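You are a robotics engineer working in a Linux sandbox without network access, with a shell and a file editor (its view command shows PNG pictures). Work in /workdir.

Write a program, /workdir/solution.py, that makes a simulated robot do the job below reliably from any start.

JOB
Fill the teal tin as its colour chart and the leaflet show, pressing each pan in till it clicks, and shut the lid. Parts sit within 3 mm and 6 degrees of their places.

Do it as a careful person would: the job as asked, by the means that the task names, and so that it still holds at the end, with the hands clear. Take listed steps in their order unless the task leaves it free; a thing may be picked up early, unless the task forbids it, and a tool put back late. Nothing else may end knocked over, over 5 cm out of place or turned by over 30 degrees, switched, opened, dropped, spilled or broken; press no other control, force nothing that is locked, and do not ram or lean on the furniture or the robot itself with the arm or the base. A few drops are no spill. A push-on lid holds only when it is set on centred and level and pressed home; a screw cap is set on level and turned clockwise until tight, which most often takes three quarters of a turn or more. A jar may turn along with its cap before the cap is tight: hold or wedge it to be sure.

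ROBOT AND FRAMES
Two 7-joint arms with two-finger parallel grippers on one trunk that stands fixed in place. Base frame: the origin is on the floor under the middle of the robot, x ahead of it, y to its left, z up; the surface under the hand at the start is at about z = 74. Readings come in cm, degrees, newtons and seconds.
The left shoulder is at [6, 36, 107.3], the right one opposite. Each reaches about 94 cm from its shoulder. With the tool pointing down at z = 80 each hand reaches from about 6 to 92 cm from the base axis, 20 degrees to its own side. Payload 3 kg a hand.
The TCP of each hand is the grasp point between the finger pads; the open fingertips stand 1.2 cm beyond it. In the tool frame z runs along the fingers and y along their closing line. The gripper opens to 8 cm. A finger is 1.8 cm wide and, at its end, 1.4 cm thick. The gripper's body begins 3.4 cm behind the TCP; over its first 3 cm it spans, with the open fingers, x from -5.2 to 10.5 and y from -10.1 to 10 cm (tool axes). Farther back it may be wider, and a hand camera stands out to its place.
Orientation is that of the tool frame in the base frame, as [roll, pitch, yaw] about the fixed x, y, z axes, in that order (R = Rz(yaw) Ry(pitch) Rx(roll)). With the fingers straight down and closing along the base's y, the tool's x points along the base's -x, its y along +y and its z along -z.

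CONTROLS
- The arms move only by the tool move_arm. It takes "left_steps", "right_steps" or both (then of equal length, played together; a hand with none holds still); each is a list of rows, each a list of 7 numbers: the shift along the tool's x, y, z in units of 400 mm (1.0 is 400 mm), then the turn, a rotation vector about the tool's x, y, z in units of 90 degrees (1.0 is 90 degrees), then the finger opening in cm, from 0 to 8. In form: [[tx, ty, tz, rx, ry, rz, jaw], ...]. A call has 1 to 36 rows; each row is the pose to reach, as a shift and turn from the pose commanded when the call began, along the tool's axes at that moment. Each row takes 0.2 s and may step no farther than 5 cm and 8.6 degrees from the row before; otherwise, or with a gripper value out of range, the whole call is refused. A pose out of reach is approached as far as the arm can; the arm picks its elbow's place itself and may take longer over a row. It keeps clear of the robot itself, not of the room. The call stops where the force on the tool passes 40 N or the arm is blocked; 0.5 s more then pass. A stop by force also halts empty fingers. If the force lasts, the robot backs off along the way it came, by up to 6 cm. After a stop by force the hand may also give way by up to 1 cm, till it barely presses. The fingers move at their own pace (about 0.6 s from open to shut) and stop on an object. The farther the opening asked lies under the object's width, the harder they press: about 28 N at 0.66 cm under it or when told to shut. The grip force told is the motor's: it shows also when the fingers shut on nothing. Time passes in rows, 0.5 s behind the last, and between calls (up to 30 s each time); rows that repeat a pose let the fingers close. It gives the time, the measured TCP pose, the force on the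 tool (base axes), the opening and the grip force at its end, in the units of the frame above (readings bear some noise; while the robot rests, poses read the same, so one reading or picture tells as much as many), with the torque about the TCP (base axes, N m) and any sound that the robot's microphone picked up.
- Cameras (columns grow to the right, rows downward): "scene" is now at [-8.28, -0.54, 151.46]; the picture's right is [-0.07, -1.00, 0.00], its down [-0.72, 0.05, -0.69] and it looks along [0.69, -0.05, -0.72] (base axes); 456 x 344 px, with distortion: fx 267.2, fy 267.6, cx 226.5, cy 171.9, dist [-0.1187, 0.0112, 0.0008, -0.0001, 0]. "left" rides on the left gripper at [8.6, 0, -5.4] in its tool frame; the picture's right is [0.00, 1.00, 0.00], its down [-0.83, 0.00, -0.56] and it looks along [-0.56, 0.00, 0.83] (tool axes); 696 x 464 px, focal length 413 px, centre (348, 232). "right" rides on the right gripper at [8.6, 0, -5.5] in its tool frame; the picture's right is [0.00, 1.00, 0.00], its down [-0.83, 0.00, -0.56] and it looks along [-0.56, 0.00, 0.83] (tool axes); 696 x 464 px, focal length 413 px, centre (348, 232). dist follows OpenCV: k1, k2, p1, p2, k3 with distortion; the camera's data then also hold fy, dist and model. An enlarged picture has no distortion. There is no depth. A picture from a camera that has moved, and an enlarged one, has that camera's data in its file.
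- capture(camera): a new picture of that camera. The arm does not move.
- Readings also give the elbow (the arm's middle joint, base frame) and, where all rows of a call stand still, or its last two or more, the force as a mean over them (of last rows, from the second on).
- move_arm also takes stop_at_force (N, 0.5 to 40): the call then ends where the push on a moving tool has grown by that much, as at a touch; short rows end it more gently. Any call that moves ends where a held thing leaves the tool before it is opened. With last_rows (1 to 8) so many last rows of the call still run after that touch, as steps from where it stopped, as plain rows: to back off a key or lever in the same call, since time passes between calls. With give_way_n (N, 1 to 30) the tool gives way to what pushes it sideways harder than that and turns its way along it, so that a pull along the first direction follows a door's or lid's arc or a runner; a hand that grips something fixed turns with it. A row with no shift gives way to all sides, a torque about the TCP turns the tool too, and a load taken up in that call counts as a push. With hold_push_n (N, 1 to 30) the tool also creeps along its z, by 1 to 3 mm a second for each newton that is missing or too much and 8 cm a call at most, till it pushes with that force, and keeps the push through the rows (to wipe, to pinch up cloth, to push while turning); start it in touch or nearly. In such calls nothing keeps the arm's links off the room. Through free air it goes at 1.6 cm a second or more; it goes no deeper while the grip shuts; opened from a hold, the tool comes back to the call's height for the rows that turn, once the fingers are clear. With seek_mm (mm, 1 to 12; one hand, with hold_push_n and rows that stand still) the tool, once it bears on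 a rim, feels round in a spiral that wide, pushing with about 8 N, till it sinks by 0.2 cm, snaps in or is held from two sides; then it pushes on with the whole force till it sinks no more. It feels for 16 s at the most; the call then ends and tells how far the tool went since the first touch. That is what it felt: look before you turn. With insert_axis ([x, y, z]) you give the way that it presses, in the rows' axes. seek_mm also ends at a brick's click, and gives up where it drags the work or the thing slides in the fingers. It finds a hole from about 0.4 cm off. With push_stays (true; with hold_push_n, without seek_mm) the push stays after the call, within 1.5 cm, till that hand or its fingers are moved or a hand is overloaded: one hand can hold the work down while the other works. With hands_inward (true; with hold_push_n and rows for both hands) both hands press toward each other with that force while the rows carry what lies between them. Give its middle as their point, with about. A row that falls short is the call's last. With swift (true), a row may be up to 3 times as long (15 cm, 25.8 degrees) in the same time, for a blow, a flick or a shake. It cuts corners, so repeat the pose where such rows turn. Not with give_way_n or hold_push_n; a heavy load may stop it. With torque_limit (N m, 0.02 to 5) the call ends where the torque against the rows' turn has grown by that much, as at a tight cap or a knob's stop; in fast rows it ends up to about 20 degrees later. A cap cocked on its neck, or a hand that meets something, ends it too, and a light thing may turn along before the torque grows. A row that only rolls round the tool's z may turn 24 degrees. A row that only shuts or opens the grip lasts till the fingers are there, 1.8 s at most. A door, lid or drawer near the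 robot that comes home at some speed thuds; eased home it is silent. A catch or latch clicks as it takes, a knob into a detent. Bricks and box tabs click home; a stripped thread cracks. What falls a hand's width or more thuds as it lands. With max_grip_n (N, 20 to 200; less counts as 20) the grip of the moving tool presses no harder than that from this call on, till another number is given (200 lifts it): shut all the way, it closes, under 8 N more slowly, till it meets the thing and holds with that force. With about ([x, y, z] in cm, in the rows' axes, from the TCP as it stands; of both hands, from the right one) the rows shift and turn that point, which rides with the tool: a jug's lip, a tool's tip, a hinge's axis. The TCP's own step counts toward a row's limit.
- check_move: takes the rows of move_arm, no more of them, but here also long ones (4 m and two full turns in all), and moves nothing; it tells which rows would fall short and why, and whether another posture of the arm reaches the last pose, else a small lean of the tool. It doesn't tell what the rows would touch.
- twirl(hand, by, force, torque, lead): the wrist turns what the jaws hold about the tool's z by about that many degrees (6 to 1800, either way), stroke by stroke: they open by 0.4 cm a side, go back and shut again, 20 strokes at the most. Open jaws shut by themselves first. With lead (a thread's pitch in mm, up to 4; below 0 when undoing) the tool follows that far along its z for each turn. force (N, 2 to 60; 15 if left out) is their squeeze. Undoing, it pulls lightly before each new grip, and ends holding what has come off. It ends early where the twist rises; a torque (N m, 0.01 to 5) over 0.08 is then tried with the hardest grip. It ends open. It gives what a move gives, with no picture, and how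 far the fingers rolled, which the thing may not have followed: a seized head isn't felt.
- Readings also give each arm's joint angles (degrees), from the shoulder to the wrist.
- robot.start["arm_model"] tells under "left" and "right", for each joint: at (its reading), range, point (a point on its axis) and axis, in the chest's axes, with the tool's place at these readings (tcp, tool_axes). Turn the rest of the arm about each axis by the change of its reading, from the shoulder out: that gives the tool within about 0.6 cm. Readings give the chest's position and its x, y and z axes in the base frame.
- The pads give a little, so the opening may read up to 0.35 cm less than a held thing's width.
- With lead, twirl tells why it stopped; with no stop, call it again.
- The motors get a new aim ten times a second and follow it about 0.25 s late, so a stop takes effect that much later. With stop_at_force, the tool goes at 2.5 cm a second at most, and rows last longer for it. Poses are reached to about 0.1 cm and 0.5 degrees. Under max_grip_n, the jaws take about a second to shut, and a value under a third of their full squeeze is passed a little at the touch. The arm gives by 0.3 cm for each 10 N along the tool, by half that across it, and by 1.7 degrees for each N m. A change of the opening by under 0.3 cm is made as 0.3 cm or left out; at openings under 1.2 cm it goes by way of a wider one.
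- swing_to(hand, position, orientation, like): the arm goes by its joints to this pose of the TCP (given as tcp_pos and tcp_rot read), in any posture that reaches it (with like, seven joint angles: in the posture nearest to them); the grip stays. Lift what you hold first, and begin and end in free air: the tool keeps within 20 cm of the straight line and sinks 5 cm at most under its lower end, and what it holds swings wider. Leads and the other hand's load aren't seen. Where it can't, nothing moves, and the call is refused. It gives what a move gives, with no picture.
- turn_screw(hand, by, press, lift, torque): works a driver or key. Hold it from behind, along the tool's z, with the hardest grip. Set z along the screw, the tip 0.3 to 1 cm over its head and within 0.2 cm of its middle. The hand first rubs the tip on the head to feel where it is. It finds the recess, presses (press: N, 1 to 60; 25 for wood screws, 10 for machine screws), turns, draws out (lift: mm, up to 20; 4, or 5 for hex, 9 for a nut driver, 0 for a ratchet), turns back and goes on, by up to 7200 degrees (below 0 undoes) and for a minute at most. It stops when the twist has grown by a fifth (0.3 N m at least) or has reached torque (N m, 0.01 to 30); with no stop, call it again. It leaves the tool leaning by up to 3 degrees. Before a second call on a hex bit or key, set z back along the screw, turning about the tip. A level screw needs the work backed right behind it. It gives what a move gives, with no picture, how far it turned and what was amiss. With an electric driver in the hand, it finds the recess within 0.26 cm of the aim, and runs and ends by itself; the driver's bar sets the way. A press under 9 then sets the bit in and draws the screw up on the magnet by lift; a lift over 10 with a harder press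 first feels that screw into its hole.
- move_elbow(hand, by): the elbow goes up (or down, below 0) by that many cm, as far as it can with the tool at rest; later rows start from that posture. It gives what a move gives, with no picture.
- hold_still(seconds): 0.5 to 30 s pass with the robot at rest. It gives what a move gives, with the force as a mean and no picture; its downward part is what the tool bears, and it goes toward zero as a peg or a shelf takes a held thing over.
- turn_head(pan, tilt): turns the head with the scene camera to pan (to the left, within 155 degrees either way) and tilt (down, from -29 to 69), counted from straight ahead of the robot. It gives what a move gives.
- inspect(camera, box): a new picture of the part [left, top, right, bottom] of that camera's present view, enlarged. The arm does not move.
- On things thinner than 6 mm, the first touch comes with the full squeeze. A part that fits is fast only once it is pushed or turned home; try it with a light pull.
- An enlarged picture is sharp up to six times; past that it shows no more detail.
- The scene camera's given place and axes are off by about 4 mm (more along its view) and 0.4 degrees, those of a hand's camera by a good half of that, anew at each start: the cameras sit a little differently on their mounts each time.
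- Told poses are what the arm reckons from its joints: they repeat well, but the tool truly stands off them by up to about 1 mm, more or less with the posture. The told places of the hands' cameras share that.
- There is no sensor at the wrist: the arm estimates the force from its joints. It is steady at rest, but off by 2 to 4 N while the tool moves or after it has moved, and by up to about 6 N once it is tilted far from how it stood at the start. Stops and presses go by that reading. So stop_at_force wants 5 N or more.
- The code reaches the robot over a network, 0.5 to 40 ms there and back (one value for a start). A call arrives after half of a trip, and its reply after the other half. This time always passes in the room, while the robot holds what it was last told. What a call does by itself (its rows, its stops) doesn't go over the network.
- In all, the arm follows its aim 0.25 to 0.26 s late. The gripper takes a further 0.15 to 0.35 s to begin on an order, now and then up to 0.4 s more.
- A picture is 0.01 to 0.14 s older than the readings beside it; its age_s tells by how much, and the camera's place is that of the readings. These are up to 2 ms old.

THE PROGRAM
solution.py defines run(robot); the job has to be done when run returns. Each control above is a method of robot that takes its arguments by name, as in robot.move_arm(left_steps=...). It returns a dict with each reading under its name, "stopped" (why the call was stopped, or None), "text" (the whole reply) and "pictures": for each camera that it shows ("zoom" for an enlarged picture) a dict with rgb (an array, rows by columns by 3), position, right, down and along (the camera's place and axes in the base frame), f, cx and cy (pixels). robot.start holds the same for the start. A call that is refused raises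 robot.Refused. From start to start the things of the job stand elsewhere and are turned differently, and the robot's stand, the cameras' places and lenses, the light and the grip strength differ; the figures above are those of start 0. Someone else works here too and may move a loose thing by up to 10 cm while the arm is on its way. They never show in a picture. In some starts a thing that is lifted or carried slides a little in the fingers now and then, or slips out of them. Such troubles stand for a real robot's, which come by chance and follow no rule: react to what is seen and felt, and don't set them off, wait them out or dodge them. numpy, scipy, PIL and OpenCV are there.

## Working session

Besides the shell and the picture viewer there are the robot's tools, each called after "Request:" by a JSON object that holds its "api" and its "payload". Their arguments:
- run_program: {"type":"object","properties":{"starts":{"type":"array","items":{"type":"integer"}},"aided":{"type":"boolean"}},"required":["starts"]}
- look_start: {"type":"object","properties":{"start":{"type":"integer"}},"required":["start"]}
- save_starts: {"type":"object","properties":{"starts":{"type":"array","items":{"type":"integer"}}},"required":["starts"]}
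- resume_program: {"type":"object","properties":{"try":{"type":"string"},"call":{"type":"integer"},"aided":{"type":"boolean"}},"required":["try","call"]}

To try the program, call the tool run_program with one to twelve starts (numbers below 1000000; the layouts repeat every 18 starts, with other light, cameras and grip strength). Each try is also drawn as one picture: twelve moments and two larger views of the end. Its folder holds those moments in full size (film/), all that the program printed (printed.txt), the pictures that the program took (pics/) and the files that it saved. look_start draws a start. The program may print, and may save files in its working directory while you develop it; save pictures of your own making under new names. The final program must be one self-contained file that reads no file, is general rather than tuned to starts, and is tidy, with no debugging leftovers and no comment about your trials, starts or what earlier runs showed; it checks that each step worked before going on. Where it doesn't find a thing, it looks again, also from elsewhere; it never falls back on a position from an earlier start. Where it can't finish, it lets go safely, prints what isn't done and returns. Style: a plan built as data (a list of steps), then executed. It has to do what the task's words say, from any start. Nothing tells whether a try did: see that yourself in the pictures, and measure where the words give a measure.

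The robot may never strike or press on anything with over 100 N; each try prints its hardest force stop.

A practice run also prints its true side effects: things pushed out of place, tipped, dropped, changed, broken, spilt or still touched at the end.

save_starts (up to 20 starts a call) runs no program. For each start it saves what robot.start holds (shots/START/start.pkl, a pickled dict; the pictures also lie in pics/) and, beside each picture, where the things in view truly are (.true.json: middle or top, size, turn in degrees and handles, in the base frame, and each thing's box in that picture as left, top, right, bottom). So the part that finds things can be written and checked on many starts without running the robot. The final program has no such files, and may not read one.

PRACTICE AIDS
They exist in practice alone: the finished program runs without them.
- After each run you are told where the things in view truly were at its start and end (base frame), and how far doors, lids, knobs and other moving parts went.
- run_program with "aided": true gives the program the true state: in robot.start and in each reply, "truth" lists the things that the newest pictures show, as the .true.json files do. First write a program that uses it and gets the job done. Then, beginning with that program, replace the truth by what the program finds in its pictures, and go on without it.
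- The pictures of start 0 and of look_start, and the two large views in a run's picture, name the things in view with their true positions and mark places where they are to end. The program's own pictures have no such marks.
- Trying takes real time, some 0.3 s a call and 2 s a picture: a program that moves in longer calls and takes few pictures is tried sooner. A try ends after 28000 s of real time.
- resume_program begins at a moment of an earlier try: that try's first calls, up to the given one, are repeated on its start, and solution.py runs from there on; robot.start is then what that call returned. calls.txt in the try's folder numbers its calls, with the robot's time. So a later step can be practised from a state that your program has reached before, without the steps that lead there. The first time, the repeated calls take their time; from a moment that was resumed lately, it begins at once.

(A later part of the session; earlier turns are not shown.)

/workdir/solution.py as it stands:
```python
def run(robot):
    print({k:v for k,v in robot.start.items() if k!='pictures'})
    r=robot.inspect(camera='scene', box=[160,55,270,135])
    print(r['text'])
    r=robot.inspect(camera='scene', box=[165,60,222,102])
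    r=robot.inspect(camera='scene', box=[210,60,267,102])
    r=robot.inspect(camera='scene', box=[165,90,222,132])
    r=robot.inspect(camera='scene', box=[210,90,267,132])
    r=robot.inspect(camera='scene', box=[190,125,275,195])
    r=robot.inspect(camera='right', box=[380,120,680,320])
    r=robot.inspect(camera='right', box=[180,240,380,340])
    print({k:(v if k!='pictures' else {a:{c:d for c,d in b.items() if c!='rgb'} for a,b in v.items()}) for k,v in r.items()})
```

View /workdir/runs/002_start0/pics/001_zoom.png

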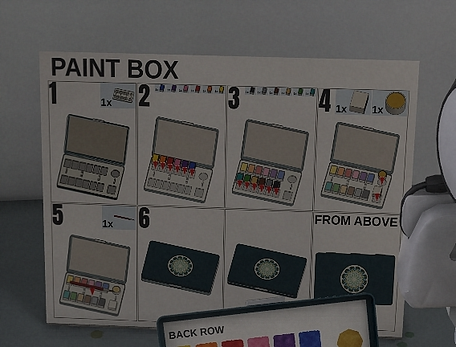

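View /workdir/runs/002_start0/pics/006_zoom.png

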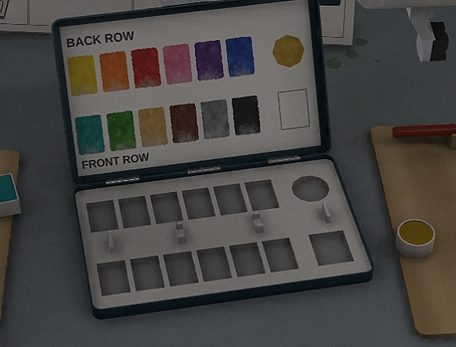

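View /workdir/runs/002_start0/pics/007_zoom.png

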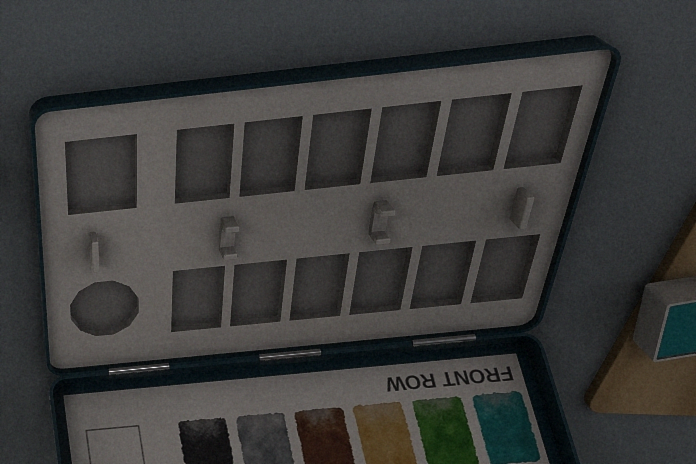

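View /workdir/runs/002_start0/film.png

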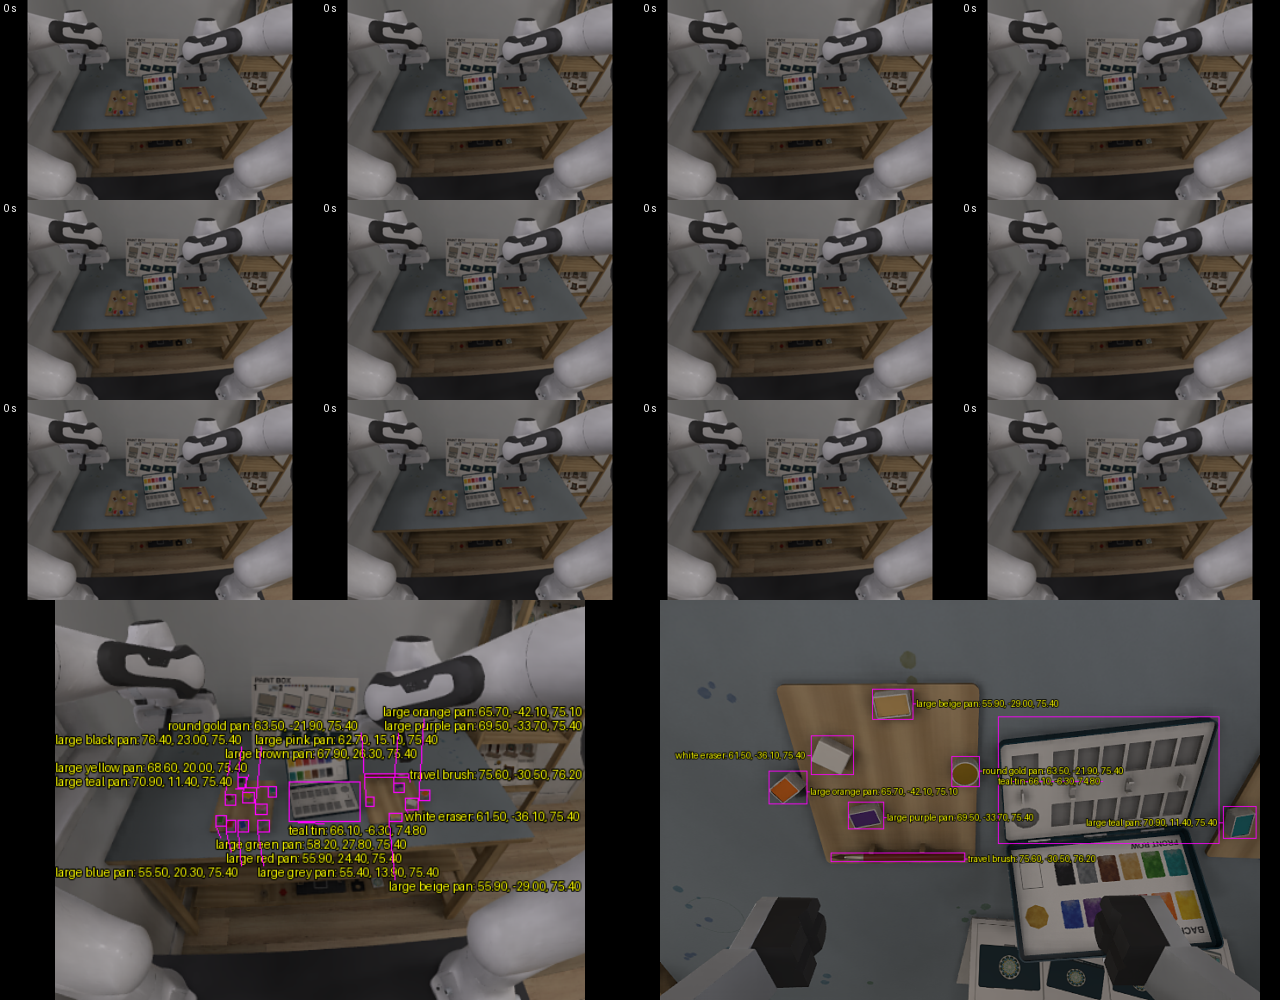

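```bash
cd /workdir; cat > /tmp/a.py <<'E'
import pickle,json,numpy as np,cv2
for s in range(18):
    d=pickle.load(open(f'shots/{s}/start.pkl','rb'))
    T={}
    for c in ['scene','left','right']:
        for t in json.load(open(f'shots/{s}/pics/000_{c}.true.json'))['things']: T[t['name']]=t
    print(s,d['left_tcp_pos'],d['right_tcp_pos'],d['chest position'],d['head pan, tilt'], d['pictures']['scene']['position'], d['pictures']['scene']['f'],d['pictures']['left']['f'],d['pictures']['right']['f'])
    print('   '+'; '.join(f"{n.replace('large ','L ').replace(' pan','')} {t['centre']} {t['yaw']:.0f}"+(f" t{t['tilt']}" if t['tilt'] else '')+(f" {t['size']}" if ('tin' in n or 'brush' in n or t['size'] not in ([2.2,3.4,1.6],[2.8,3.4,1.6],[3.0,3.0,1.6])) else '') for n,t in T.items()))
ims=[]
for s in range(18):
    d=pickle.load(open(f'shots/{s}/start.pkl','rb'))
    ims.append(d['pictures']['scene']['rgb'])
print([i.shape for i in ims])
for k in range(2):
    m=np.vstack([np.hstack(ims[k*9+r*3:k*9+r*3+3]) for r in range(3)])
    cv2.imwrite(f'/tmp/m{k}.png',m[...,::-1])
E
python3 /tmp/a.py
```

```text
0 [59.69, 30.41, 107.46] [52.52, -22.5, 104.08] [-0.0, 0.01, 107.3] [-3.8, 46.0] [ -8.28  -0.54 151.46] 267.2 413.1 413.1
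   teal tin [66.1, -6.3, 74.8] -83 [22.6, 14.0, 1.6]; white eraser [61.5, -36.1, 75.4] 149; travel brush [75.6, -30.5, 76.2] -90 t9 [17.0, 1.0, 1.0]; L green [58.2, 27.8, 75.4] -89; L red [55.9, 24.4, 75.4] -93; L grey [55.4, 13.9, 75.4] -136; L blue [55.5, 20.3, 75.4] -72; L yellow [68.6, 20.0, 75.4] 144; L brown [67.9, 26.3, 75.4] 121; L pink [62.7, 15.1, 75.4] -23; L black [76.4, 23.0, 75.4] -91; L teal [70.9, 11.4, 75.4] -77; L purple [69.5, -33.7, 75.4] -167; L beige [55.9, -29.0, 75.4] 6; L orange [65.7, -42.1, 75.1] 37 t10; round gold [63.5, -21.9, 75.4] -114
1 [60.08, 31.34, 102.1] [62.34, -16.36, 106.35] [-0.01, -0.0, 107.32] [-0.4, 49.0] [-8.3000e+00 -6.0000e-02  1.5079e+02] 266.0 413.1 413.1
   teal tin [56.6, -0.7, 74.8] -92 [22.6, 14.0, 1.6]; white eraser [53.4, -29.1, 75.4] 47; travel brush [64.9, -25.8, 76.2] -95 t9 [17.0, 1.0, 1.0]; L green [47.9, 33.8, 75.4] -113; L red [56.9, 21.5, 75.4] 165; L grey [48.7, 20.4, 75.4] -97; L blue [58.6, 32.3, 75.4] -92; L yellow [56.2, 27.4, 75.4] 65; L brown [56.9, 14.3, 75.1] 95 t19; L pink [64.6, 29.3, 75.4] 61; L black [65.5, 24.5, 75.4] -97; L teal [47.1, 27.1, 75.4] -173; L purple [48.0, -29.1, 75.4] 19; L beige [47.7, -21.2, 75.4] 20; L orange [58.6, -34.5, 75.4] 16; round gold [59.8, -20.3, 75.4] 119
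2 [66.67, 13.59, 104.62] [46.61, -24.65, 101.6] [0.01, 0.0, 107.3] [-6.3, 42.0] [ -7.99  -0.93 152.06] 277.9 413.1 413.1
   teal tin [78.9, -17.7, 74.8] 163 [22.6, 14.0, 1.6]; white eraser [76.0, -51.2, 75.2] 37 t13; travel brush [85.6, -40.5, 76.2] -90 t9 [17.0, 1.0, 1.0]; L green [68.3, 16.1, 75.4] -86; L red [66.1, 9.9, 75.4] 174; L grey [84.2, -1.2, 75.2] 95 t29; L blue [78.9, 18.9, 75.4] 16; L yellow [73.8, 19.3, 75.4] -163; L brown [76.3, 2.9, 75.4] -86; L pink [84.4, 19.9, 75.3] -118 t22; L black [83.1, 8.0, 75.4] 152; L teal [80.3, 13.9, 75.4] -99; L purple [70.1, -45.9, 75.4] -127; L beige [81.1, -36.2, 75.4] 75; L orange [67.7, -51.4, 75.2] -145 t13; round gold [70.6, -40.3, 75.4] -67
3 [58.93, 13.89, 99.96] [56.66, -35.87, 101.69] [0.01, -0.0, 107.3] [-8.9, 47.7] [ -8.5   -1.24 151.24] 249.3 413.1 413.1
   teal tin [64.2, -17.1, 74.8] 96 [22.6, 14.0, 1.6]; white eraser [58.8, -44.8, 75.4] 88; travel brush [70.6, -40.5, 76.2] -90 t9 [17.0, 1.0, 1.0]; L green [53.0, 16.5, 75.4] 38; L red [62.3, -1.4, 75.2] -96 t28; L grey [51.9, -2.2, 75.1] 37 t11; L blue [63.2, 16.1, 75.4] -82; L yellow [55.0, 10.3, 75.4] 138; L brown [69.9, 3.1, 75.4] -137; L pink [72.6, 21.7, 75.1] -94 t90; L black [71.3, 9.6, 75.4] -87; L teal [69.6, -1.9, 75.1] -71 t19; L purple [52.0, -32.9, 75.4] -172; L beige [66.8, -45.1, 75.4] 37; L orange [54.8, -51.8, 74.8] -86; round gold [59.8, -33.4, 75.4] 14
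4 [54.35, 25.48, 105.7] [50.29, -22.74, 100.25] [-0.0, -0.0, 107.29] [-6.1, 48.6] [ -8.54  -0.85 151.11] 255.7 413.1 413.1
   teal tin [62.3, -4.2, 74.8] -89 [22.6, 14.0, 1.6]; white eraser [60.0, -35.7, 75.4] -7; travel brush [70.6, -30.5, 76.2] -90 t9 [17.0, 1.0, 1.0]; L green [52.3, 20.3, 75.4] -167; L red [66.1, 20.9, 75.4] -53; L grey [69.3, 13.3, 75.4] 2; L blue [61.6, 28.7, 75.4] -169; L yellow [51.5, 8.5, 74.8] 53; L brown [61.1, 14.5, 75.4] -4; L pink [71.0, 26.1, 75.4] 18; L black [65.4, 14.3, 75.4] 180; L teal [58.0, 19.7, 75.4] -124; L purple [51.0, -22.7, 75.4] 32; L beige [54.9, -34.8, 75.4] 55; L orange [53.5, -39.9, 75.4] 5; round gold [64.1, -30.0, 75.4] 155
5 [49.24, 19.16, 108.1] [54.0, -20.28, 107.54] [-0.01, -0.01, 107.28] [-5.1, 45.8] [ -8.28  -0.72 151.5 ] 265.7 413.1 413.1
   teal tin [66.2, -11.7, 74.8] 4 [22.6, 14.0, 1.6]; white eraser [64.2, -38.0, 75.4] -55; travel brush [75.6, -35.5, 76.2] -90 t9 [17.0, 1.0, 1.0]; L green [66.3, 8.7, 75.4] -77; L red [69.4, 15.7, 75.4] 89; L grey [58.1, 9.5, 75.4] 27; L blue [66.7, 23.3, 75.4] -168; L yellow [64.8, 4.7, 75.4] 99; L brown [75.9, 5.2, 75.4] -132; L pink [57.8, 24.4, 75.4] -126; L black [60.6, 14.9, 75.4] 134; L teal [71.3, 4.2, 75.3] -8 t21; L purple [61.8, -28.2, 75.4] -45; L beige [57.8, -35.5, 75.4] -86; L orange [65.5, -47.4, 74.8] -87; round gold [70.7, -30.7, 75.4] -96
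6 [54.3, 19.45, 105.97] [47.24, -27.71, 101.1] [0.01, -0.02, 107.32] [-8.1, 44.0] [ -8.19  -1.17 151.76] 232.8 413.1 413.1
   teal tin [75.6, -15.6, 74.8] -99 [22.6, 14.0, 1.6]; white eraser [68.1, -51.3, 75.2] -143 t13; travel brush [80.6, -40.5, 76.2] -90 t9 [17.0, 1.0, 1.0]; L green [71.1, 16.9, 75.4] -58; L red [63.1, 11.3, 75.4] 25; L grey [61.6, -1.2, 75.2] 33 t15; L blue [71.8, 8.2, 75.4] 18; L yellow [64.1, 5.1, 75.4] 62; L brown [77.0, 16.9, 75.4] 62; L pink [76.7, 2.0, 75.4] 120; L black [81.8, 9.2, 75.4] 5; L teal [76.2, 11.5, 75.4] 14; L purple [66.1, -32.2, 75.4] 72; L beige [61.0, -37.1, 75.4] 80; L orange [61.7, -52.3, 74.8] 79; round gold [74.5, -39.3, 75.4] 2
7 [52.85, 20.36, 100.13] [50.42, -24.38, 104.8] [0.01, 0.0, 107.31] [-11.2, 48.2] [ -8.6   -1.55 151.17] 248.0 413.1 413.1
   teal tin [57.3, -15.5, 74.8] -90 [22.6, 14.0, 1.6]; white eraser [58.0, -42.3, 75.4] -42; travel brush [65.6, -40.5, 76.2] -90 t9 [17.0, 1.0, 1.0]; L green [48.2, 16.6, 75.4] -86; L red [55.8, 8.3, 75.4] 49; L grey [50.5, 7.2, 75.4] 101; L blue [62.4, 12.3, 75.4] 66; L yellow [59.9, -1.3, 75.1] 73 t23; L brown [56.1, 3.3, 75.4] -86; L pink [64.6, 18.8, 75.4] 131; L black [62.0, 7.4, 75.4] -88; L teal [64.1, 3.3, 75.4] -83; L purple [50.9, -35.7, 75.4] -45; L beige [50.9, -41.3, 75.4] -34; L orange [43.8, -48.6, 75.3] 79 t17; round gold [59.9, -30.1, 75.3] -128 t24
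8 [51.76, 20.19, 100.37] [65.99, -21.2, 103.15] [0.0, 0.01, 107.29] [-0.1, 46.7] [-8.3300e+00 -1.0000e-02  1.5138e+02] 239.9 413.1 413.1
   teal tin [67.3, -5.5, 74.8] -90 [22.6, 14.0, 1.6]; white eraser [67.8, -40.8, 75.3] 13 t18; travel brush [75.6, -30.5, 76.2] -90 t9 [17.0, 1.0, 1.0]; L green [55.3, 28.1, 75.4] 47; L red [60.8, 20.3, 75.4] -100; L grey [56.3, 8.6, 75.2] 25 t14; L blue [61.0, 25.5, 75.4] -60; L yellow [68.2, 27.3, 75.4] -144; L brown [66.6, 14.8, 75.4] 81; L pink [73.5, 19.2, 75.4] -119; L black [59.0, 15.7, 75.4] 102; L teal [72.0, 12.4, 75.4] 113; L purple [57.4, -30.6, 75.4] 167; L beige [70.8, -20.1, 75.3] -111 t22; L orange [60.6, -39.3, 75.4] 98; round gold [69.5, -29.5, 75.4] -7
9 [47.49, 19.75, 99.78] [59.26, -31.49, 100.5] [-0.02, -0.01, 107.3] [-3.4, 47.0] [ -8.37  -0.49 151.33] 249.8 413.1 413.1
   teal tin [62.3, -10.5, 74.8] -90 [22.6, 14.0, 1.6]; white eraser [56.9, -40.2, 75.4] 19; travel brush [67.8, -34.4, 76.2] -87 t9 [17.0, 1.0, 1.0]; L green [52.5, 22.9, 75.4] 121; L red [55.3, 12.1, 75.4] 87; L grey [52.3, 2.6, 74.8] 93; L blue [55.1, 17.7, 75.4] -166; L yellow [64.8, 13.5, 75.4] -96; L brown [61.1, 4.0, 74.8] 43; L pink [70.2, 23.8, 75.4] 83; L black [71.7, 16.0, 75.4] -90; L teal [58.8, 23.8, 75.4] -165; L purple [59.0, -26.1, 75.4] -5; L beige [53.7, -32.8, 75.4] -16; L orange [64.3, -42.4, 75.4] 75; round gold [63.6, -27.6, 75.4] -102
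10 [50.78, 22.85, 97.54] [49.14, -20.24, 107.08] [-0.0, -0.01, 107.3] [-7.6, 47.7] [ -8.48  -1.06 151.24] 233.6 413.1 413.1
   teal tin [70.0, -6.5, 74.8] -97 [22.6, 14.0, 1.6]; white eraser [63.8, -35.5, 75.4] -150; travel brush [75.6, -30.5, 76.2] -90 t9 [17.0, 1.0, 1.0]; L green [60.0, 9.7, 75.4] -12; L red [65.6, 16.6, 75.4] -95; L grey [56.0, 12.5, 75.4] 174; L blue [56.0, 26.0, 75.4] 64; L yellow [69.1, 21.5, 75.4] -134; L brown [66.3, 12.9, 75.4] -86; L pink [75.0, 23.2, 75.4] 6; L black [67.8, 8.5, 75.2] 69 t27; L teal [76.7, 15.1, 75.4] 33; L purple [70.5, -26.1, 75.4] 130; L beige [69.1, -34.0, 75.4] 106; L orange [54.1, -39.3, 75.4] 48 t19; round gold [63.3, -25.6, 75.4] 24
11 [61.37, 15.53, 108.28] [45.36, -24.87, 98.34] [-0.02, -0.01, 107.3] [-12.5, 45.2] [ -8.39  -1.78 151.59] 229.0 413.1 413.1
   teal tin [69.7, -15.6, 74.8] -94 [22.6, 14.0, 1.6]; white eraser [67.6, -48.0, 75.4] -150; travel brush [75.6, -40.5, 76.2] -90 t9 [17.0, 1.0, 1.0]; L green [58.1, 16.0, 75.4] -83; L red [60.8, 8.8, 75.4] 84; L grey [58.9, 2.8, 75.4] -85; L blue [62.6, 17.3, 75.4] 20; L yellow [65.3, -0.9, 75.2] 84 t22; L brown [68.0, 15.8, 75.4] 74; L pink [57.9, -2.3, 75.1] 150 t10; L black [74.5, 10.3, 75.4] -85; L teal [72.3, 0.9, 75.4] -81; L purple [59.4, -35.9, 75.4] 67; L beige [57.8, -40.5, 75.4] -86; L orange [60.5, -51.2, 75.2] 77 t19; round gold [65.5, -34.2, 75.4] -171
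12 [54.35, 11.17, 99.98] [47.18, -31.02, 108.53] [0.02, -0.0, 107.29] [-9.4, 44.7] [ -8.27  -1.34 151.66] 254.5 413.1 413.1
   teal tin [76.3, -15.9, 74.8] -88 [22.6, 14.0, 1.6]; white eraser [67.7, -49.9, 75.4] -71; travel brush [80.0, -39.8, 76.2] -88 t9 [17.0, 1.0, 1.0]; L green [65.6, 16.2, 75.4] -139; L red [65.8, 7.8, 75.4] -179; L grey [63.3, 2.9, 75.4] -88; L blue [80.1, 9.4, 75.4] -92; L yellow [77.2, 16.5, 75.4] -96; L brown [74.3, 4.7, 75.4] -108; L pink [60.1, 17.3, 75.4] 78; L black [67.4, -0.3, 75.4] -1; L teal [81.7, 1.2, 75.4] -24; L purple [64.6, -28.3, 75.1] 95 t90; L beige [66.3, -39.6, 75.4] 145; L orange [61.0, -51.6, 75.2] -148 t13; round gold [71.8, -38.6, 75.4] 129
13 [55.58, 33.5, 99.37] [56.43, -24.8, 107.7] [-0.02, 0.01, 107.3] [-3.7, 46.1] [ -8.29  -0.52 151.46] 259.4 413.1 413.1
   teal tin [75.0, -1.9, 74.8] -92 [22.6, 14.0, 1.6]; white eraser [69.4, -33.6, 75.4] 14; travel brush [80.6, -25.5, 76.2] -90 t9 [17.0, 1.0, 1.0]; L green [61.8, 32.1, 75.4] -123; L red [75.6, 14.6, 75.4] -179; L grey [60.9, 18.7, 75.4] -166; L blue [71.4, 30.9, 75.4] -84; L yellow [75.5, 25.8, 75.4] -19; L brown [67.4, 14.7, 75.4] -115; L pink [80.1, 31.9, 75.4] 1; L black [80.4, 22.3, 75.4] -46; L teal [61.2, 13.2, 75.1] -75 t22; L purple [68.6, -24.5, 75.4] -144; L beige [76.5, -25.2, 75.4] -132; L orange [64.1, -33.6, 75.4] -93; round gold [63.1, -27.6, 75.4] -74
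14 [63.56, 12.36, 104.85] [59.02, -27.47, 101.36] [-0.01, -0.01, 107.29] [-9.6, 49.0] [ -8.64  -1.31 151.05] 248.7 413.1 413.1
   teal tin [57.3, -15.5, 74.8] -90 [22.6, 14.0, 1.6]; white eraser [52.8, -43.3, 75.4] 171; travel brush [65.3, -41.3, 76.2] -94 t9 [17.0, 1.0, 1.0]; L green [46.4, 18.4, 75.4] 153; L red [48.3, 9.5, 75.4] -96; L grey [45.6, 2.8, 75.4] -63; L blue [56.3, 19.2, 75.4] -20; L yellow [52.1, 5.2, 75.4] -177; L brown [66.3, 11.3, 75.4] 40; L pink [61.5, 16.9, 75.4] 38; L black [59.0, -1.5, 75.1] 86 t22; L teal [63.3, 5.0, 75.4] 37; L purple [58.6, -31.0, 75.4] 166; L beige [52.7, -35.9, 75.4] -171; L orange [44.3, -46.5, 75.4] 43; round gold [60.9, -42.2, 75.4] 68
15 [57.45, 19.21, 107.46] [51.01, -32.47, 103.14] [-0.03, 0.01, 107.3] [-6.8, 41.7] [ -7.99  -1.   152.09] 235.0 413.1 413.1
   teal tin [82.6, -15.7, 74.8] 76 [22.6, 14.0, 1.6]; white eraser [74.9, -45.4, 75.4] -151; travel brush [85.6, -40.5, 76.2] -90 t9 [17.0, 1.0, 1.0]; L green [70.1, 17.2, 75.4] -32; L red [70.2, 10.0, 75.4] 18; L grey [70.0, 2.8, 75.4] 10; L blue [75.4, 11.4, 75.4] -63; L yellow [81.3, 15.3, 75.4] -98; L brown [74.8, 3.4, 75.4] 118; L pink [86.6, 16.3, 75.4] -9; L black [84.3, 9.5, 75.4] -88; L teal [84.3, 2.9, 75.4] -83; L purple [68.7, -34.9, 75.4] 14; L beige [79.2, -37.0, 75.4] -145; L orange [62.9, -45.8, 75.1] 51 t11; round gold [75.0, -31.9, 75.4] 17
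16 [65.44, 24.3, 108.39] [48.33, -20.36, 97.75] [-0.0, -0.01, 107.29] [-10.5, 48.6] [ -8.62  -1.44 151.11] 237.8 413.1 413.1
   teal tin [63.6, -10.4, 74.8] -91 [22.6, 14.0, 1.6]; white eraser [59.9, -45.2, 75.4] -56; travel brush [70.6, -35.5, 76.2] -90 t9 [17.0, 1.0, 1.0]; L green [53.3, 18.5, 75.4] -18; L red [53.0, 12.6, 75.4] -108; L grey [51.2, 5.9, 75.4] -32; L blue [49.9, 23.6, 75.4] -173; L yellow [60.7, 20.8, 75.4] 96; L brown [59.6, 2.5, 75.1] -85 t90; L pink [71.5, 22.9, 75.4] 110; L black [63.7, 10.5, 75.4] -78; L teal [69.8, 9.5, 75.4] -3; L purple [51.1, -39.4, 75.4] 49; L beige [54.9, -24.5, 75.1] -97 t23; L orange [54.4, -45.9, 75.3] -62 t21; round gold [63.7, -24.8, 75.2] -95 t19
17 [57.51, 29.38, 105.72] [65.74, -20.09, 104.62] [-0.0, 0.02, 107.31] [-2.2, 48.9] [ -8.52  -0.3  151.07] 268.3 413.1 413.1
   teal tin [62.3, -5.5, 74.8] -90 [22.6, 14.0, 1.6]; white eraser [56.4, -40.7, 75.4] -168 t19; travel brush [70.6, -30.5, 76.2] -90 t9 [17.0, 1.0, 1.0]; L green [52.8, 25.4, 75.4] -81; L red [52.7, 19.5, 75.4] -68; L grey [55.1, 10.0, 75.4] 1; L blue [60.8, 27.5, 75.4] -6; L yellow [61.3, 19.5, 75.4] -88; L brown [64.8, 9.0, 75.2] -160 t15; L pink [66.2, 24.9, 75.4] -44; L black [67.2, 19.3, 75.4] 32; L teal [70.1, 8.4, 74.8] 78; L purple [64.9, -19.7, 75.2] -102 t19; L beige [51.2, -27.6, 75.4] 33; L orange [51.1, -40.8, 75.3] 151 t18; round gold [63.6, -25.2, 75.4] -33
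[(344, 456, 3), (344, 456, 3), (344, 456, 3), (344, 456, 3), (344, 456, 3), (344, 456, 3), (344, 456, 3), (344, 456, 3), (344, 456, 3), (344, 456, 3), (344, 456, 3), (344, 456, 3), (344, 456, 3), (344, 456, 3), (344, 456, 3), (344, 456, 3), (344, 456, 3), (344, 456, 3)]
```

View /tmp/m0.png

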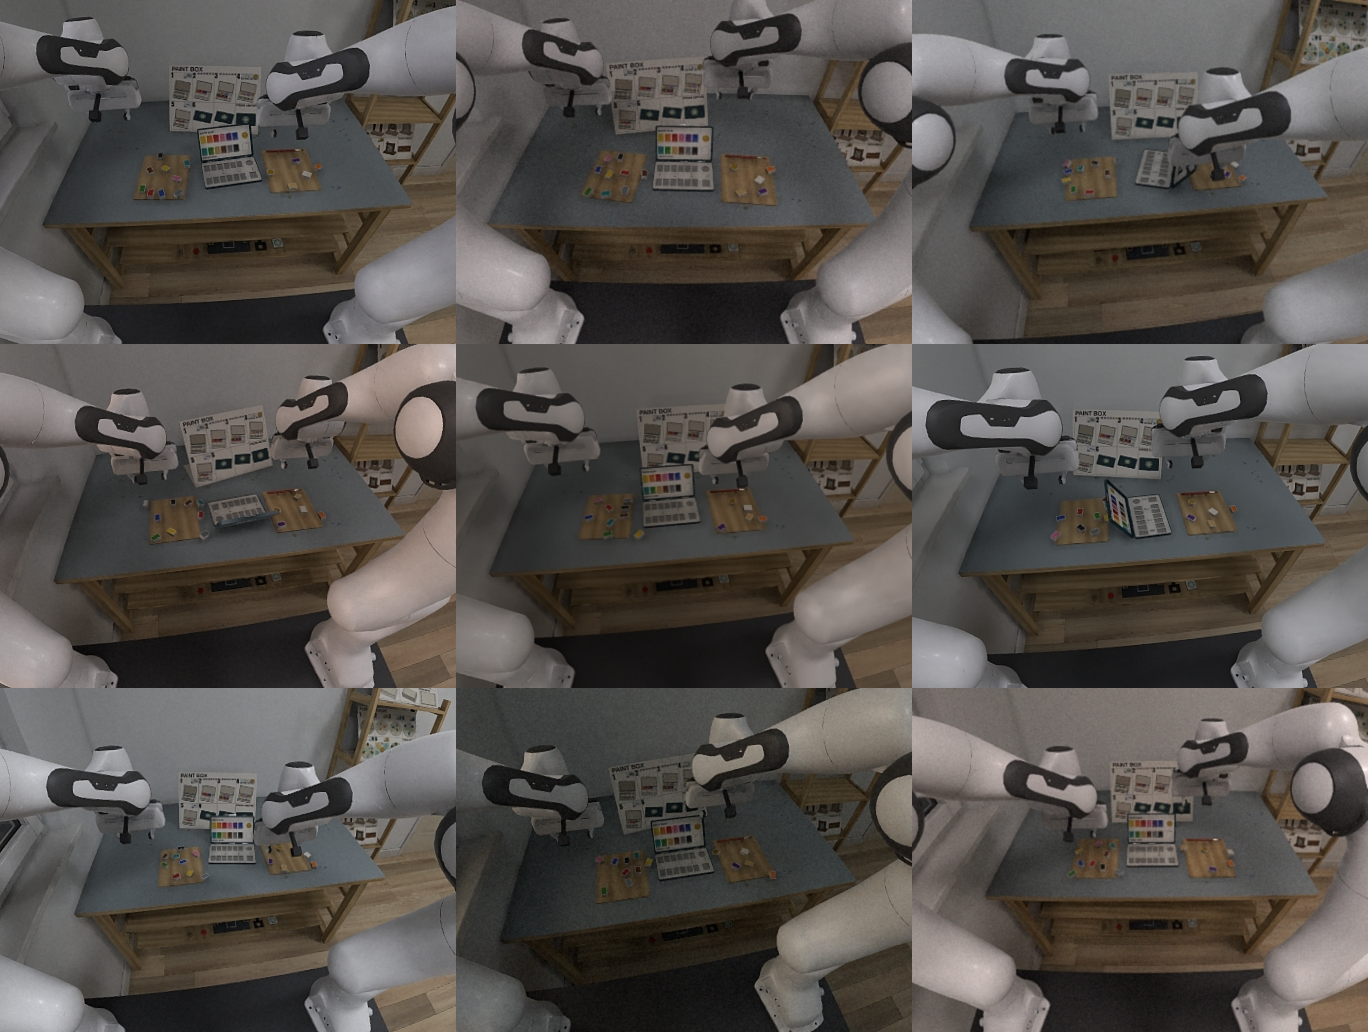

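View /tmp/m1.png

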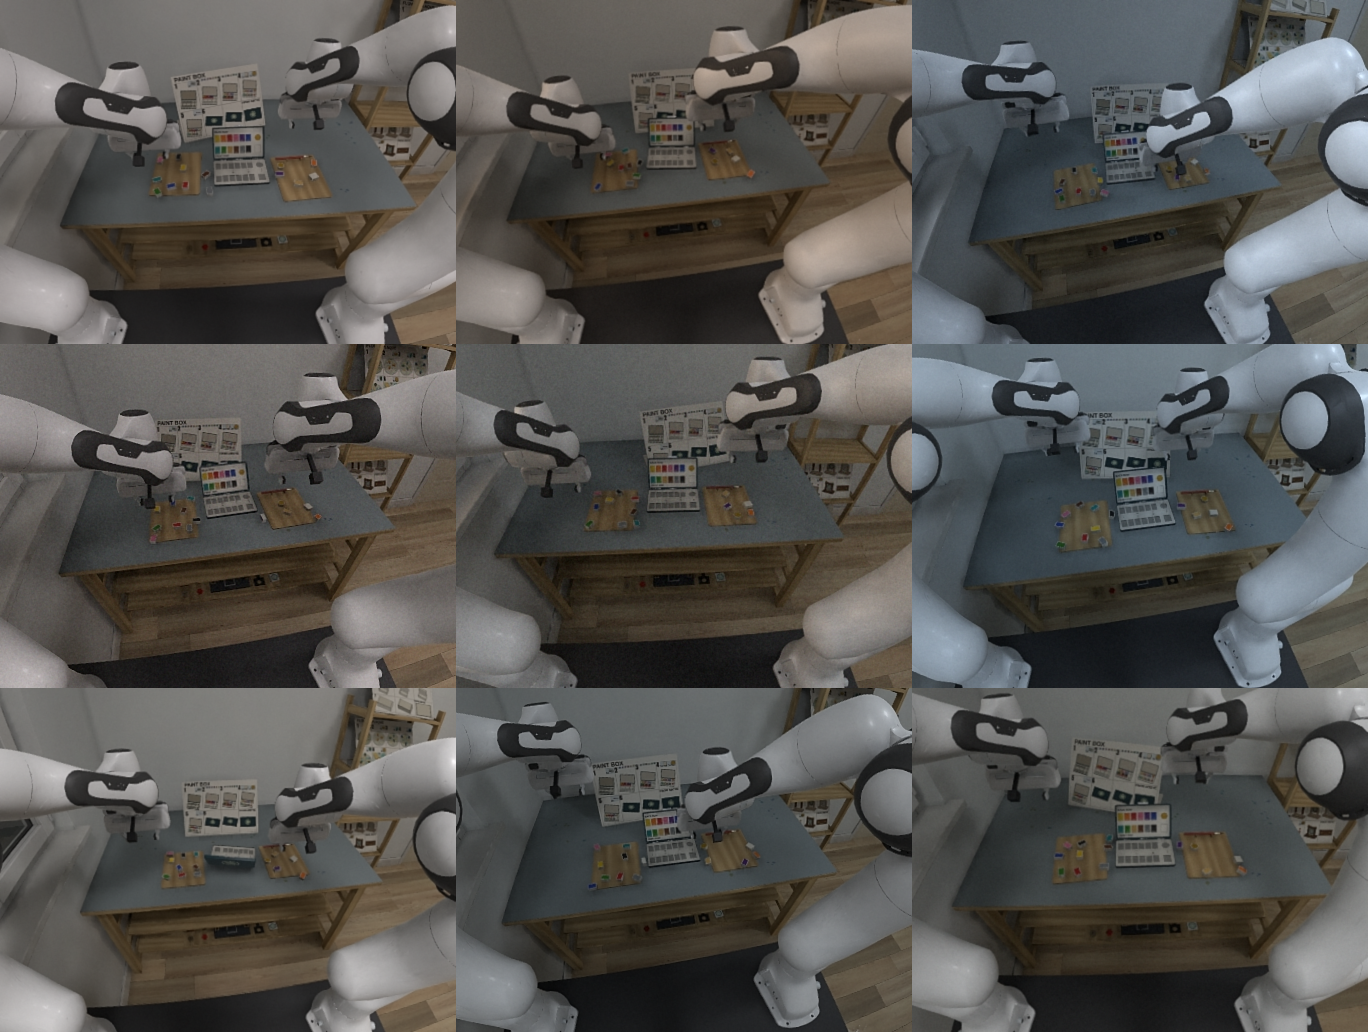

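```bash
mkdir -p /workdir/dev; cd /workdir; cat > dev/base.py <<'E'
import time, math, pickle
import numpy as np, cv2
from scipy.spatial.transform import Rotation as Rot
def pose_of(r,h):
    return np.array(r[h+'_tcp_pos'],float), Rot.from_euler('xyz',r[h+'_tcp_rot'],degrees=True).as_matrix()
def Rz(d): return Rot.from_euler('z',d,degrees=True).as_matrix()
def Ry(d): return Rot.from_euler('y',d,degrees=True).as_matrix()
def Rx(d): return Rot.from_euler('x',d,degrees=True).as_matrix()
DOWN=np.diag([-1.,1,-1])
class B:
    def __init__(s,robot):
        s.r=robot; s.last=robot.start; s.cmd={h:pose_of(robot.start,h) for h in ('left','right')}
        s.jaw={h:min(8,robot.start[h+'_opening']) for h in ('left','right')}
    def go(s,h,p=None,R=None,jaw=None,step=4.0,turn=8.0,hold=0,quiet=False,**kw):
        p0,R0=s.cmd[h]
        p=p0 if p is None else np.array(p,float); R=R0 if R is None else R
        if jaw is not None: s.jaw[h]=jaw
        d=R0.T@(p-p0); w=Rot.from_matrix(R0.T@R).as_rotvec(degrees=True)
        n=max(1,math.ceil(np.linalg.norm(d)/step),math.ceil(np.linalg.norm(w)/turn))
        if n+hold>36:
            s.go(h,(p0+p)/2,R0@Rot.from_rotvec(w/2,degrees=True).as_matrix(),step=step,turn=turn,quiet=quiet,**kw)
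            return s.go(h,p,R,step=step,turn=turn,hold=hold,quiet=quiet,**kw)
        rows=[[*map(float,d*min(1,(i+1)/n)/40),*map(float,w*min(1,(i+1)/n)/90),float(s.jaw[h])] for i in range(n+hold)]
        t=time.time()
        r=s.r.move_arm(**{h+'_steps':rows},**kw)
        s.last=r
        s.cmd[h]=(p,R)
        if r['stopped'] or kw: s.cmd[h]=pose_of(r,h)
        if not quiet: s.show(h,p,r,time.time()-t,len(rows))
        return r
    def show(s,h,p,r,dt=0,n=0):
        extra=[l for l in r['text'].split('\n') if not l.startswith(('left_','right_','chest','head','clock'))]
        print(h,'aim',np.round(p,2),'at',r[h+'_tcp_pos'],r[h+'_tcp_rot'],'F',r[h+'_contact_force'],'T',r[h+'_torque'],'o',r[h+'_opening'],r[h+'_grip_force'],'j',r[h+'_joint angles'],'t',r['clock'],f'({n} rows {dt:.1f}s)',r['stopped'],extra)
    def truth(s,name,r=None):
        for t in (r or s.last).get('truth',[]):
            if name in t['name']: return t
E
cat > /tmp/e.py <<'E'
def run(robot):
    b=B(robot)
    r=b.go('right',[55,-12,103],DOWN)
    print(r['text']); print(r.keys(), type(r['pictures']), r['pictures'].keys())
    t=time.time(); r=robot.capture(camera='right'); print(time.time()-t, r['text'], r.keys())
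    b.go('right',[68,-8,102],Ry(-25)@DOWN)
    r=robot.capture(camera='right')
    t=time.time()
    for box in [[170,150,400,304],[330,150,560,304],[170,260,400,414],[330,260,560,414]]:
        robot.inspect(camera='right',box=box)
    print(time.time()-t)
    b.go('right',[72,-6,100],Ry(25)@DOWN)
    r=robot.capture(camera='right')
    b.go('right',[70,-30,95],Rz(90)@DOWN)
    r=robot.capture(camera='right')
    print(robot.check_move(right_steps=[[0,0,0.1,0,0,0,8],[0,1.5,0.1,0,0,0,8]]))
E
cat dev/base.py /tmp/e.py > solution.py
```

```text
(no output)
```

Request:
{"api": "run_program", "payload": {"starts": [0], "aided": true}}

```text
start 0: the program ran to its end; ended at 9 s after 13 calls; force stops 0; side effects: none; picture: runs/003_start0/film.png
truly, at the start (base frame, cm): teal tin middle [66.1, -6.3, 74.8], turned -83.0 degrees; white eraser middle [61.5, -36.1, 75.4], turned 149.0 degrees; travel brush middle [75.6, -30.5, 76.2], turned -90.0 degrees; large green pan middle [58.2, 27.8, 75.4], turned -89.0 degrees; large red pan middle [55.9, 24.4, 75.4], turned -93.0 degrees; large grey pan middle [55.4, 13.9, 75.4], turned -136.0 degrees; large blue pan middle [55.5, 20.3, 75.4], turned -72.0 degrees; large yellow pan middle [68.6, 20.0, 75.4], turned 144.0 degrees; large brown pan middle [67.9, 26.3, 75.4], turned 121.0 degrees; large pink pan middle [62.7, 15.1, 75.4], turned -23.0 degrees; large black pan middle [76.4, 23.0, 75.4], turned -91.0 degrees; large teal pan middle [70.9, 11.4, 75.4], turned -77.0 degrees; large purple pan middle [69.5, -33.7, 75.4], turned -167.0 degrees; large beige pan middle [55.9, -29.0, 75.4], turned 6.0 degrees; large orange pan middle [65.7, -42.1, 75.1], turned 37.0 degrees; round gold pan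 middle [63.5, -21.9, 75.4], turned -114.0 degrees
truly, at the end (base frame, cm): teal tin middle [66.1, -6.3, 74.8], turned -83.0 degrees; white eraser middle [61.5, -36.1, 75.4], turned 149.0 degrees; travel brush middle [75.6, -30.5, 76.2], turned -90.0 degrees; large green pan middle [58.2, 27.8, 75.4], turned -89.0 degrees; large red pan middle [55.9, 24.4, 75.4], turned -93.0 degrees; large grey pan middle [55.4, 13.9, 75.4], turned -136.0 degrees; large blue pan middle [55.5, 20.3, 75.4], turned -72.0 degrees; large yellow pan middle [68.6, 20.0, 75.4], turned 144.0 degrees; large brown pan middle [67.9, 26.3, 75.4], turned 121.0 degrees; large pink pan middle [62.7, 15.1, 75.4], turned -23.0 degrees; large black pan middle [76.4, 23.0, 75.4], turned -91.0 degrees; large teal pan middle [70.9, 11.4, 75.4], turned -77.0 degrees; large purple pan middle [69.5, -33.7, 75.4], turned -167.0 degrees; large beige pan middle [55.9, -29.0, 75.4], turned 6.0 degrees; large orange pan middle [65.7, -42.1, 75.1], turned 37.0 degrees; round gold pan middle [63.5, -21.9, 75.4], turned -114.0 degrees
nd (1 is at the shoulder); short by 22.6 cm and 0.0 degrees; no clear posture reaches the last pose from here)', 'right hand would fall short': 'row 2 (row 2: joint 4 at its end (1 is at the shoulder); short by 22.6 cm and 0.0 degrees; no clear posture reaches the last pose from here)', 'truth': [{'name': 'teal tin', 'centre': [66.1, -6.3, 74.8], 'size': [22.6, 14.0, 1.6], 'yaw': -83.0, 'tilt': 0, 'foot_top_z': [74.0, 75.6]}, {'name': 'white eraser', 'centre': [61.5, -36.1, 75.4], 'size': [2.8, 3.4, 1.6], 'yaw': 149.0, 'tilt': 0, 'foot_top_z': [74.6, 76.2]}, {'name': 'travel brush', 'centre': [75.6, -30.5, 76.2], 'size': [17.0, 1.0, 1.0], 'yaw': -90.0, 'tilt': 9, 'foot_top_z':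 [75.6, 76.8]}, {'name': 'large green pan', 'centre': [58.2, 27.8, 75.4], 'size': [2.2, 3.4, 1.6], 'yaw': -89.0, 'tilt': 0, 'foot_top_z': [74.6, 76.2]}, {'name': 'large red pan', 'centre': [55.9, 24.4, 75.4], 'size': [2.2, 3.4, 1.6], 'yaw': -93.0, 'tilt': 0, 'foot_top_z': [74.6, 76.2]}, {'name': 'large grey pan', 'centre': [55.4, 13.9, 75.4], 'size': [2.2, 3.4, 1.6], 'yaw': -136.0, 'tilt': 0, 'foot_top_z': [74.6, 76.2]}, {'name': 'large blue pan', 'centre': [55.5, 20.3, 75.4], 'size': [2.2, 3.4, 1.6], 'yaw': -72.0, 'tilt': 0, 'foot_top_z': [74.6, 76.2]}, {'name': 'large yellow pan', 'centre': [68.6, 20.0, 75.4], 'size': [2.2, 3.4, 1.6], 'yaw': 144.0, 'tilt': 0, 'foot_top_z': [74.6, 76.2]}, {'name': 'large brown pan', 'centre': [67.9, 26.3, 75.4], 'size': [2.2, 3.4, 1.6], 'yaw': 121.0, 'tilt': 0, 'foot_top_z': [74.6, 76.2]}, {'name': 'large pink pan', 'centre': [62.7, 15.1, 75.4], 'size': [2.2, 3.4, 1.6], 'yaw': -23.0, 'tilt': 0, 'foot_top_z': [74.6, 76.2]}, {'name': 'large black pan', 'centre': [76.4, 23.0, 75.4], 'size': [2.2, 3.4, 1.6], 'yaw': -91.0, 'tilt': 0, 'foot_top_z': [74.6, 76.2]}, {'name': 'large teal pan', 'centre': [70.9, 11.4, 75.4], 'size': [2.2, 3.4, 1.6], 'yaw': -77.0, 'tilt': 0, 'foot_top_z': [74.6, 76.2]}, {'name': 'large purple pan', 'centre': [69.5, -33.7, 75.4], 'size': [2.2, 3.4, 1.6], 'yaw': -167.0, 'tilt': 0, 'foot_top_z': [74.6, 76.2]}, {'name': 'large beige pan', 'centre': [55.9, -29.0, 75.4], 'size': [2.2, 3.4, 1.6], 'yaw': 6.0, 'tilt': 0, 'foot_top_z': [74.6, 76.2]}, {'name': 'large orange pan', 'centre': [65.7, -42.1, 75.1], 'size': [2.2, 3.4, 1.6], 'yaw': 37.0, 'tilt': 10, 'foot_top_z': [74.0, 76.3]}, {'name': 'round gold pan', 'centre': [63.5, -21.9, 75.4], 'size': [3.0, 3.0, 1.6], 'yaw': -114.0, 'tilt': 0, 'foot_top_z': [74.6, 76.2]}], 'pictures':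 {}}
```

```bash
cd /workdir; d=$(ls -d runs/* | tail -1); cut -c1-600 $d/printed.txt; ls $d/pics
```

```text
right aim [ 55. -12. 103.] at [55.0, -12.1, 103.03] [-180.0, 0.0, -180.0] F [2.2, -1.5, -0.6] T [0.15, 0.29, -0.01] o 7.99 0.1 j [14.6, 2.1, 11.4, 122.3, -0.5, 55.6, 26.3] t 1.9 (3 rows 0.4s) None ["right joints allow a turn about the tool's z of: [90.0, -230.0]"]
clock: 1.9
left_tcp_pos: [59.68, 30.39, 107.46]
left_tcp_rot: [180.0, -0.1, -180.0]
left_contact_force: [-0.9, 0.9, 0.7]
left_torque: [-0.24, -0.21, -0.14]
left_opening: 7.99
left_grip_force: 0.0
left_joint angles: [5.6, -1.4, 0.3, 119.7, 0.0, 61.8, 5.9]
left_elbow: [13.39, 35.2, 139.1]
right_tcp_pos: [55.0, -12.1, 103.03]
right_tcp_rot: [-180.0, 0.0, -180.0]
right_contact_force: [2.2, -1.5, -0.6]
right_torque: [0.15, 0.29, -0.01]
right_opening: 7.99
right_grip_force: 0.1
right_joint angles: [14.6, 2.1, 11.4, 122.3, -0.5, 55.6, 26.3]
right_elbow: [14.5, -32.11, 138.58]
right joints allow a turn about the tool's z of: [90.0, -230.0]
chest position: [-0.0, 0.01, 107.3]
chest axes: [[1.0, 0.0, 0.0], [0.0, 1.0, 0.0], [0.0, 0.0, 1.0]]
head pan, tilt: [-3.8, 46.0]
dict_keys(['stopped', 'text', 'clock', 'left_tcp_pos', 'left_tcp_rot', 'left_contact_force', 'left_torque', 'left_opening', 'left_grip_force', 'left_joint angles', 'left_elbow', 'right_tcp_pos', 'right_tcp_rot', 'right_contact_force', 'right_torque', 'right_opening', 'right_grip_force', 'right_joint angles', 'right_elbow', "right joints allow a turn about the tool's z of", 'chest position', 'chest axes', 'head pan, tilt', 'truth', 'pictures']) <class 'dict'> dict_keys([])
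0.5129115581512451 taken dict_keys(['stopped', 'text', 'taken', 'truth', 'pictures'])
right aim [ 68.  -8. 102.] at [67.94, -8.01, 102.03] [-179.9, 24.7, -179.9] F [1.0, -0.3, 0.1] T [-0.04, 0.12, 0.1] o 7.99 0.0 j [18.5, 16.7, 7.1, 111.4, -23.9, 31.6, 43.0] t 3.4 (4 rows 0.3s) None ["right joints allow a turn about the tool's z of: [80.0, -270.0]"]
1.5082039833068848
right aim [ 72.  -6. 100.] at [71.53, -6.32, 100.27] [179.9, -19.8, 180.0] F [1.3, -1.2, -1.4] T [0.15, 0.25, -0.01] o 7.99 0.0 j [17.1, 58.0, 13.0, 37.0, -2.5, 103.7, 25.6] t 5.6 (7 rows 0.5s) None ['right hand out of reach, approached as far as the arm can: row 7 (row 7: the arm is stretched; short by 0.5 cm and 5.0 degrees)', "right joints allow a turn about the tool's z of: [100.0, -240.0]"]
right aim [ 70. -30.  95.] at [69.96, -30.18, 94.98] [-175.2, -0.3, -89.8] F [-0.1, -1.0, -0.2] T [0.02, 0.14, 0.17] o 7.99 0.1 j [-15.0, 23.1, 21.9, 109.0, -12.9, 45.3, -76.5] t 9.3 (12 rows 0.8s) None ["right joints allow a turn about the tool's z of: [210.0, -160.0]"]
{'stopped': None, 'text': 'right hand would fall short: row 2 (row 2: joint 4 at its end (1 is at the shoulder); short by 22.6 cm and 0.0 degrees; no clear posture reaches the last pose from here)', 'right hand would fall short': 'row 2 (row 2: joint 4 at its end (1 is at the shoulder); short by 22.6 cm and 0.0 degrees; no clear posture reaches the last pose from here)', 'truth': [{'name': 'teal tin', 'centre': [66.1, -6.3, 74.8], 'size': [22.6, 14.0, 1.6], 'yaw': -83.0, 'tilt': 0, 'foot_top_z': [74.0, 75.6]}, {'name': 'white eraser', 'centre': [61.5, -36.1, 75.4], 'size': [2.8, 3.4, 1.6], 'ya
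000_left.json
000_left.png
000_right.json
000_right.png
000_scene.json
000_scene.png
002_right.json
002_right.png
004_right.json
004_right.png
005_zoom.json
005_zoom.png
006_zoom.json
006_zoom.png
007_zoom.json
007_zoom.png
008_zoom.json
008_zoom.png
011_right.json
011_right.png
013_right.json
013_right.png
```

View /workdir/runs/003_start0/pics/004_right.png

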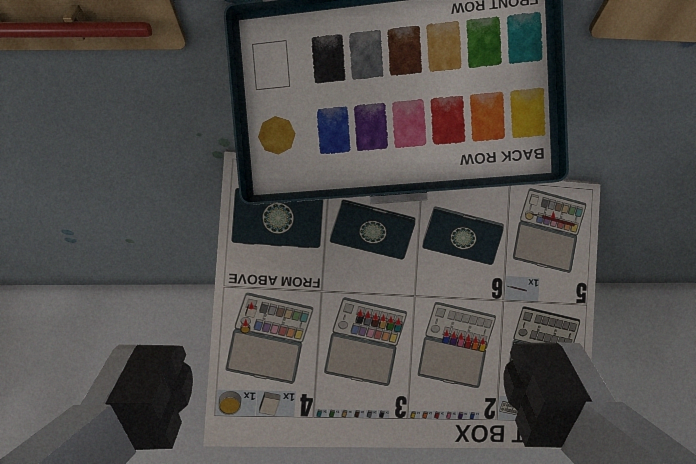

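```bash
cd /workdir; cat > dev/mont.py <<'E'
import sys,cv2,numpy as np
def mont(files,out,cols=2,scale=1.0,gain=1.0,rot=False):
    ims=[cv2.imread(f) if isinstance(f,str) else f for f in files]
    if rot: ims=[i[::-1,::-1] for i in ims]
    H=max(i.shape[0] for i in ims); W=max(i.shape[1] for i in ims)
    ims=[np.pad(i,((0,H-i.shape[0]),(0,W-i.shape[1]),(0,0))) for i in ims]
    while len(ims)%cols: ims.append(ims[0]*0)
    m=np.vstack([np.hstack(ims[i:i+cols]) for i in range(0,len(ims),cols)])
    m=np.clip(m*gain,0,255).astype(np.uint8)
    if scale!=1: m=cv2.resize(m,None,fx=scale,fy=scale,interpolation=cv2.INTER_AREA if scale<1 else cv2.INTER_CUBIC)
    cv2.imwrite(out,m)
if __name__=='__main__':
    import argparse
    a=argparse.ArgumentParser(); a.add_argument('files',nargs='+'); a.add_argument('-o',default='/tmp/m.png'); a.add_argument('-c',type=int,default=2); a.add_argument('-s',type=float,default=1); a.add_argument('-g',type=float,default=1.5); a.add_argument('-r',action='store_true')
    a=a.parse_args(); mont(a.files,a.o,a.c,a.s,a.g,a.r)
E
cd runs/003_start0/pics; python3 /workdir/dev/mont.py 008_zoom.png 007_zoom.png 006_zoom.png 005_zoom.png -r;  python3 /workdir/dev/mont.py 002_right.png 011_right.png 013_right.png -o /tmp/m2.png
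```

```text
(no output)
```

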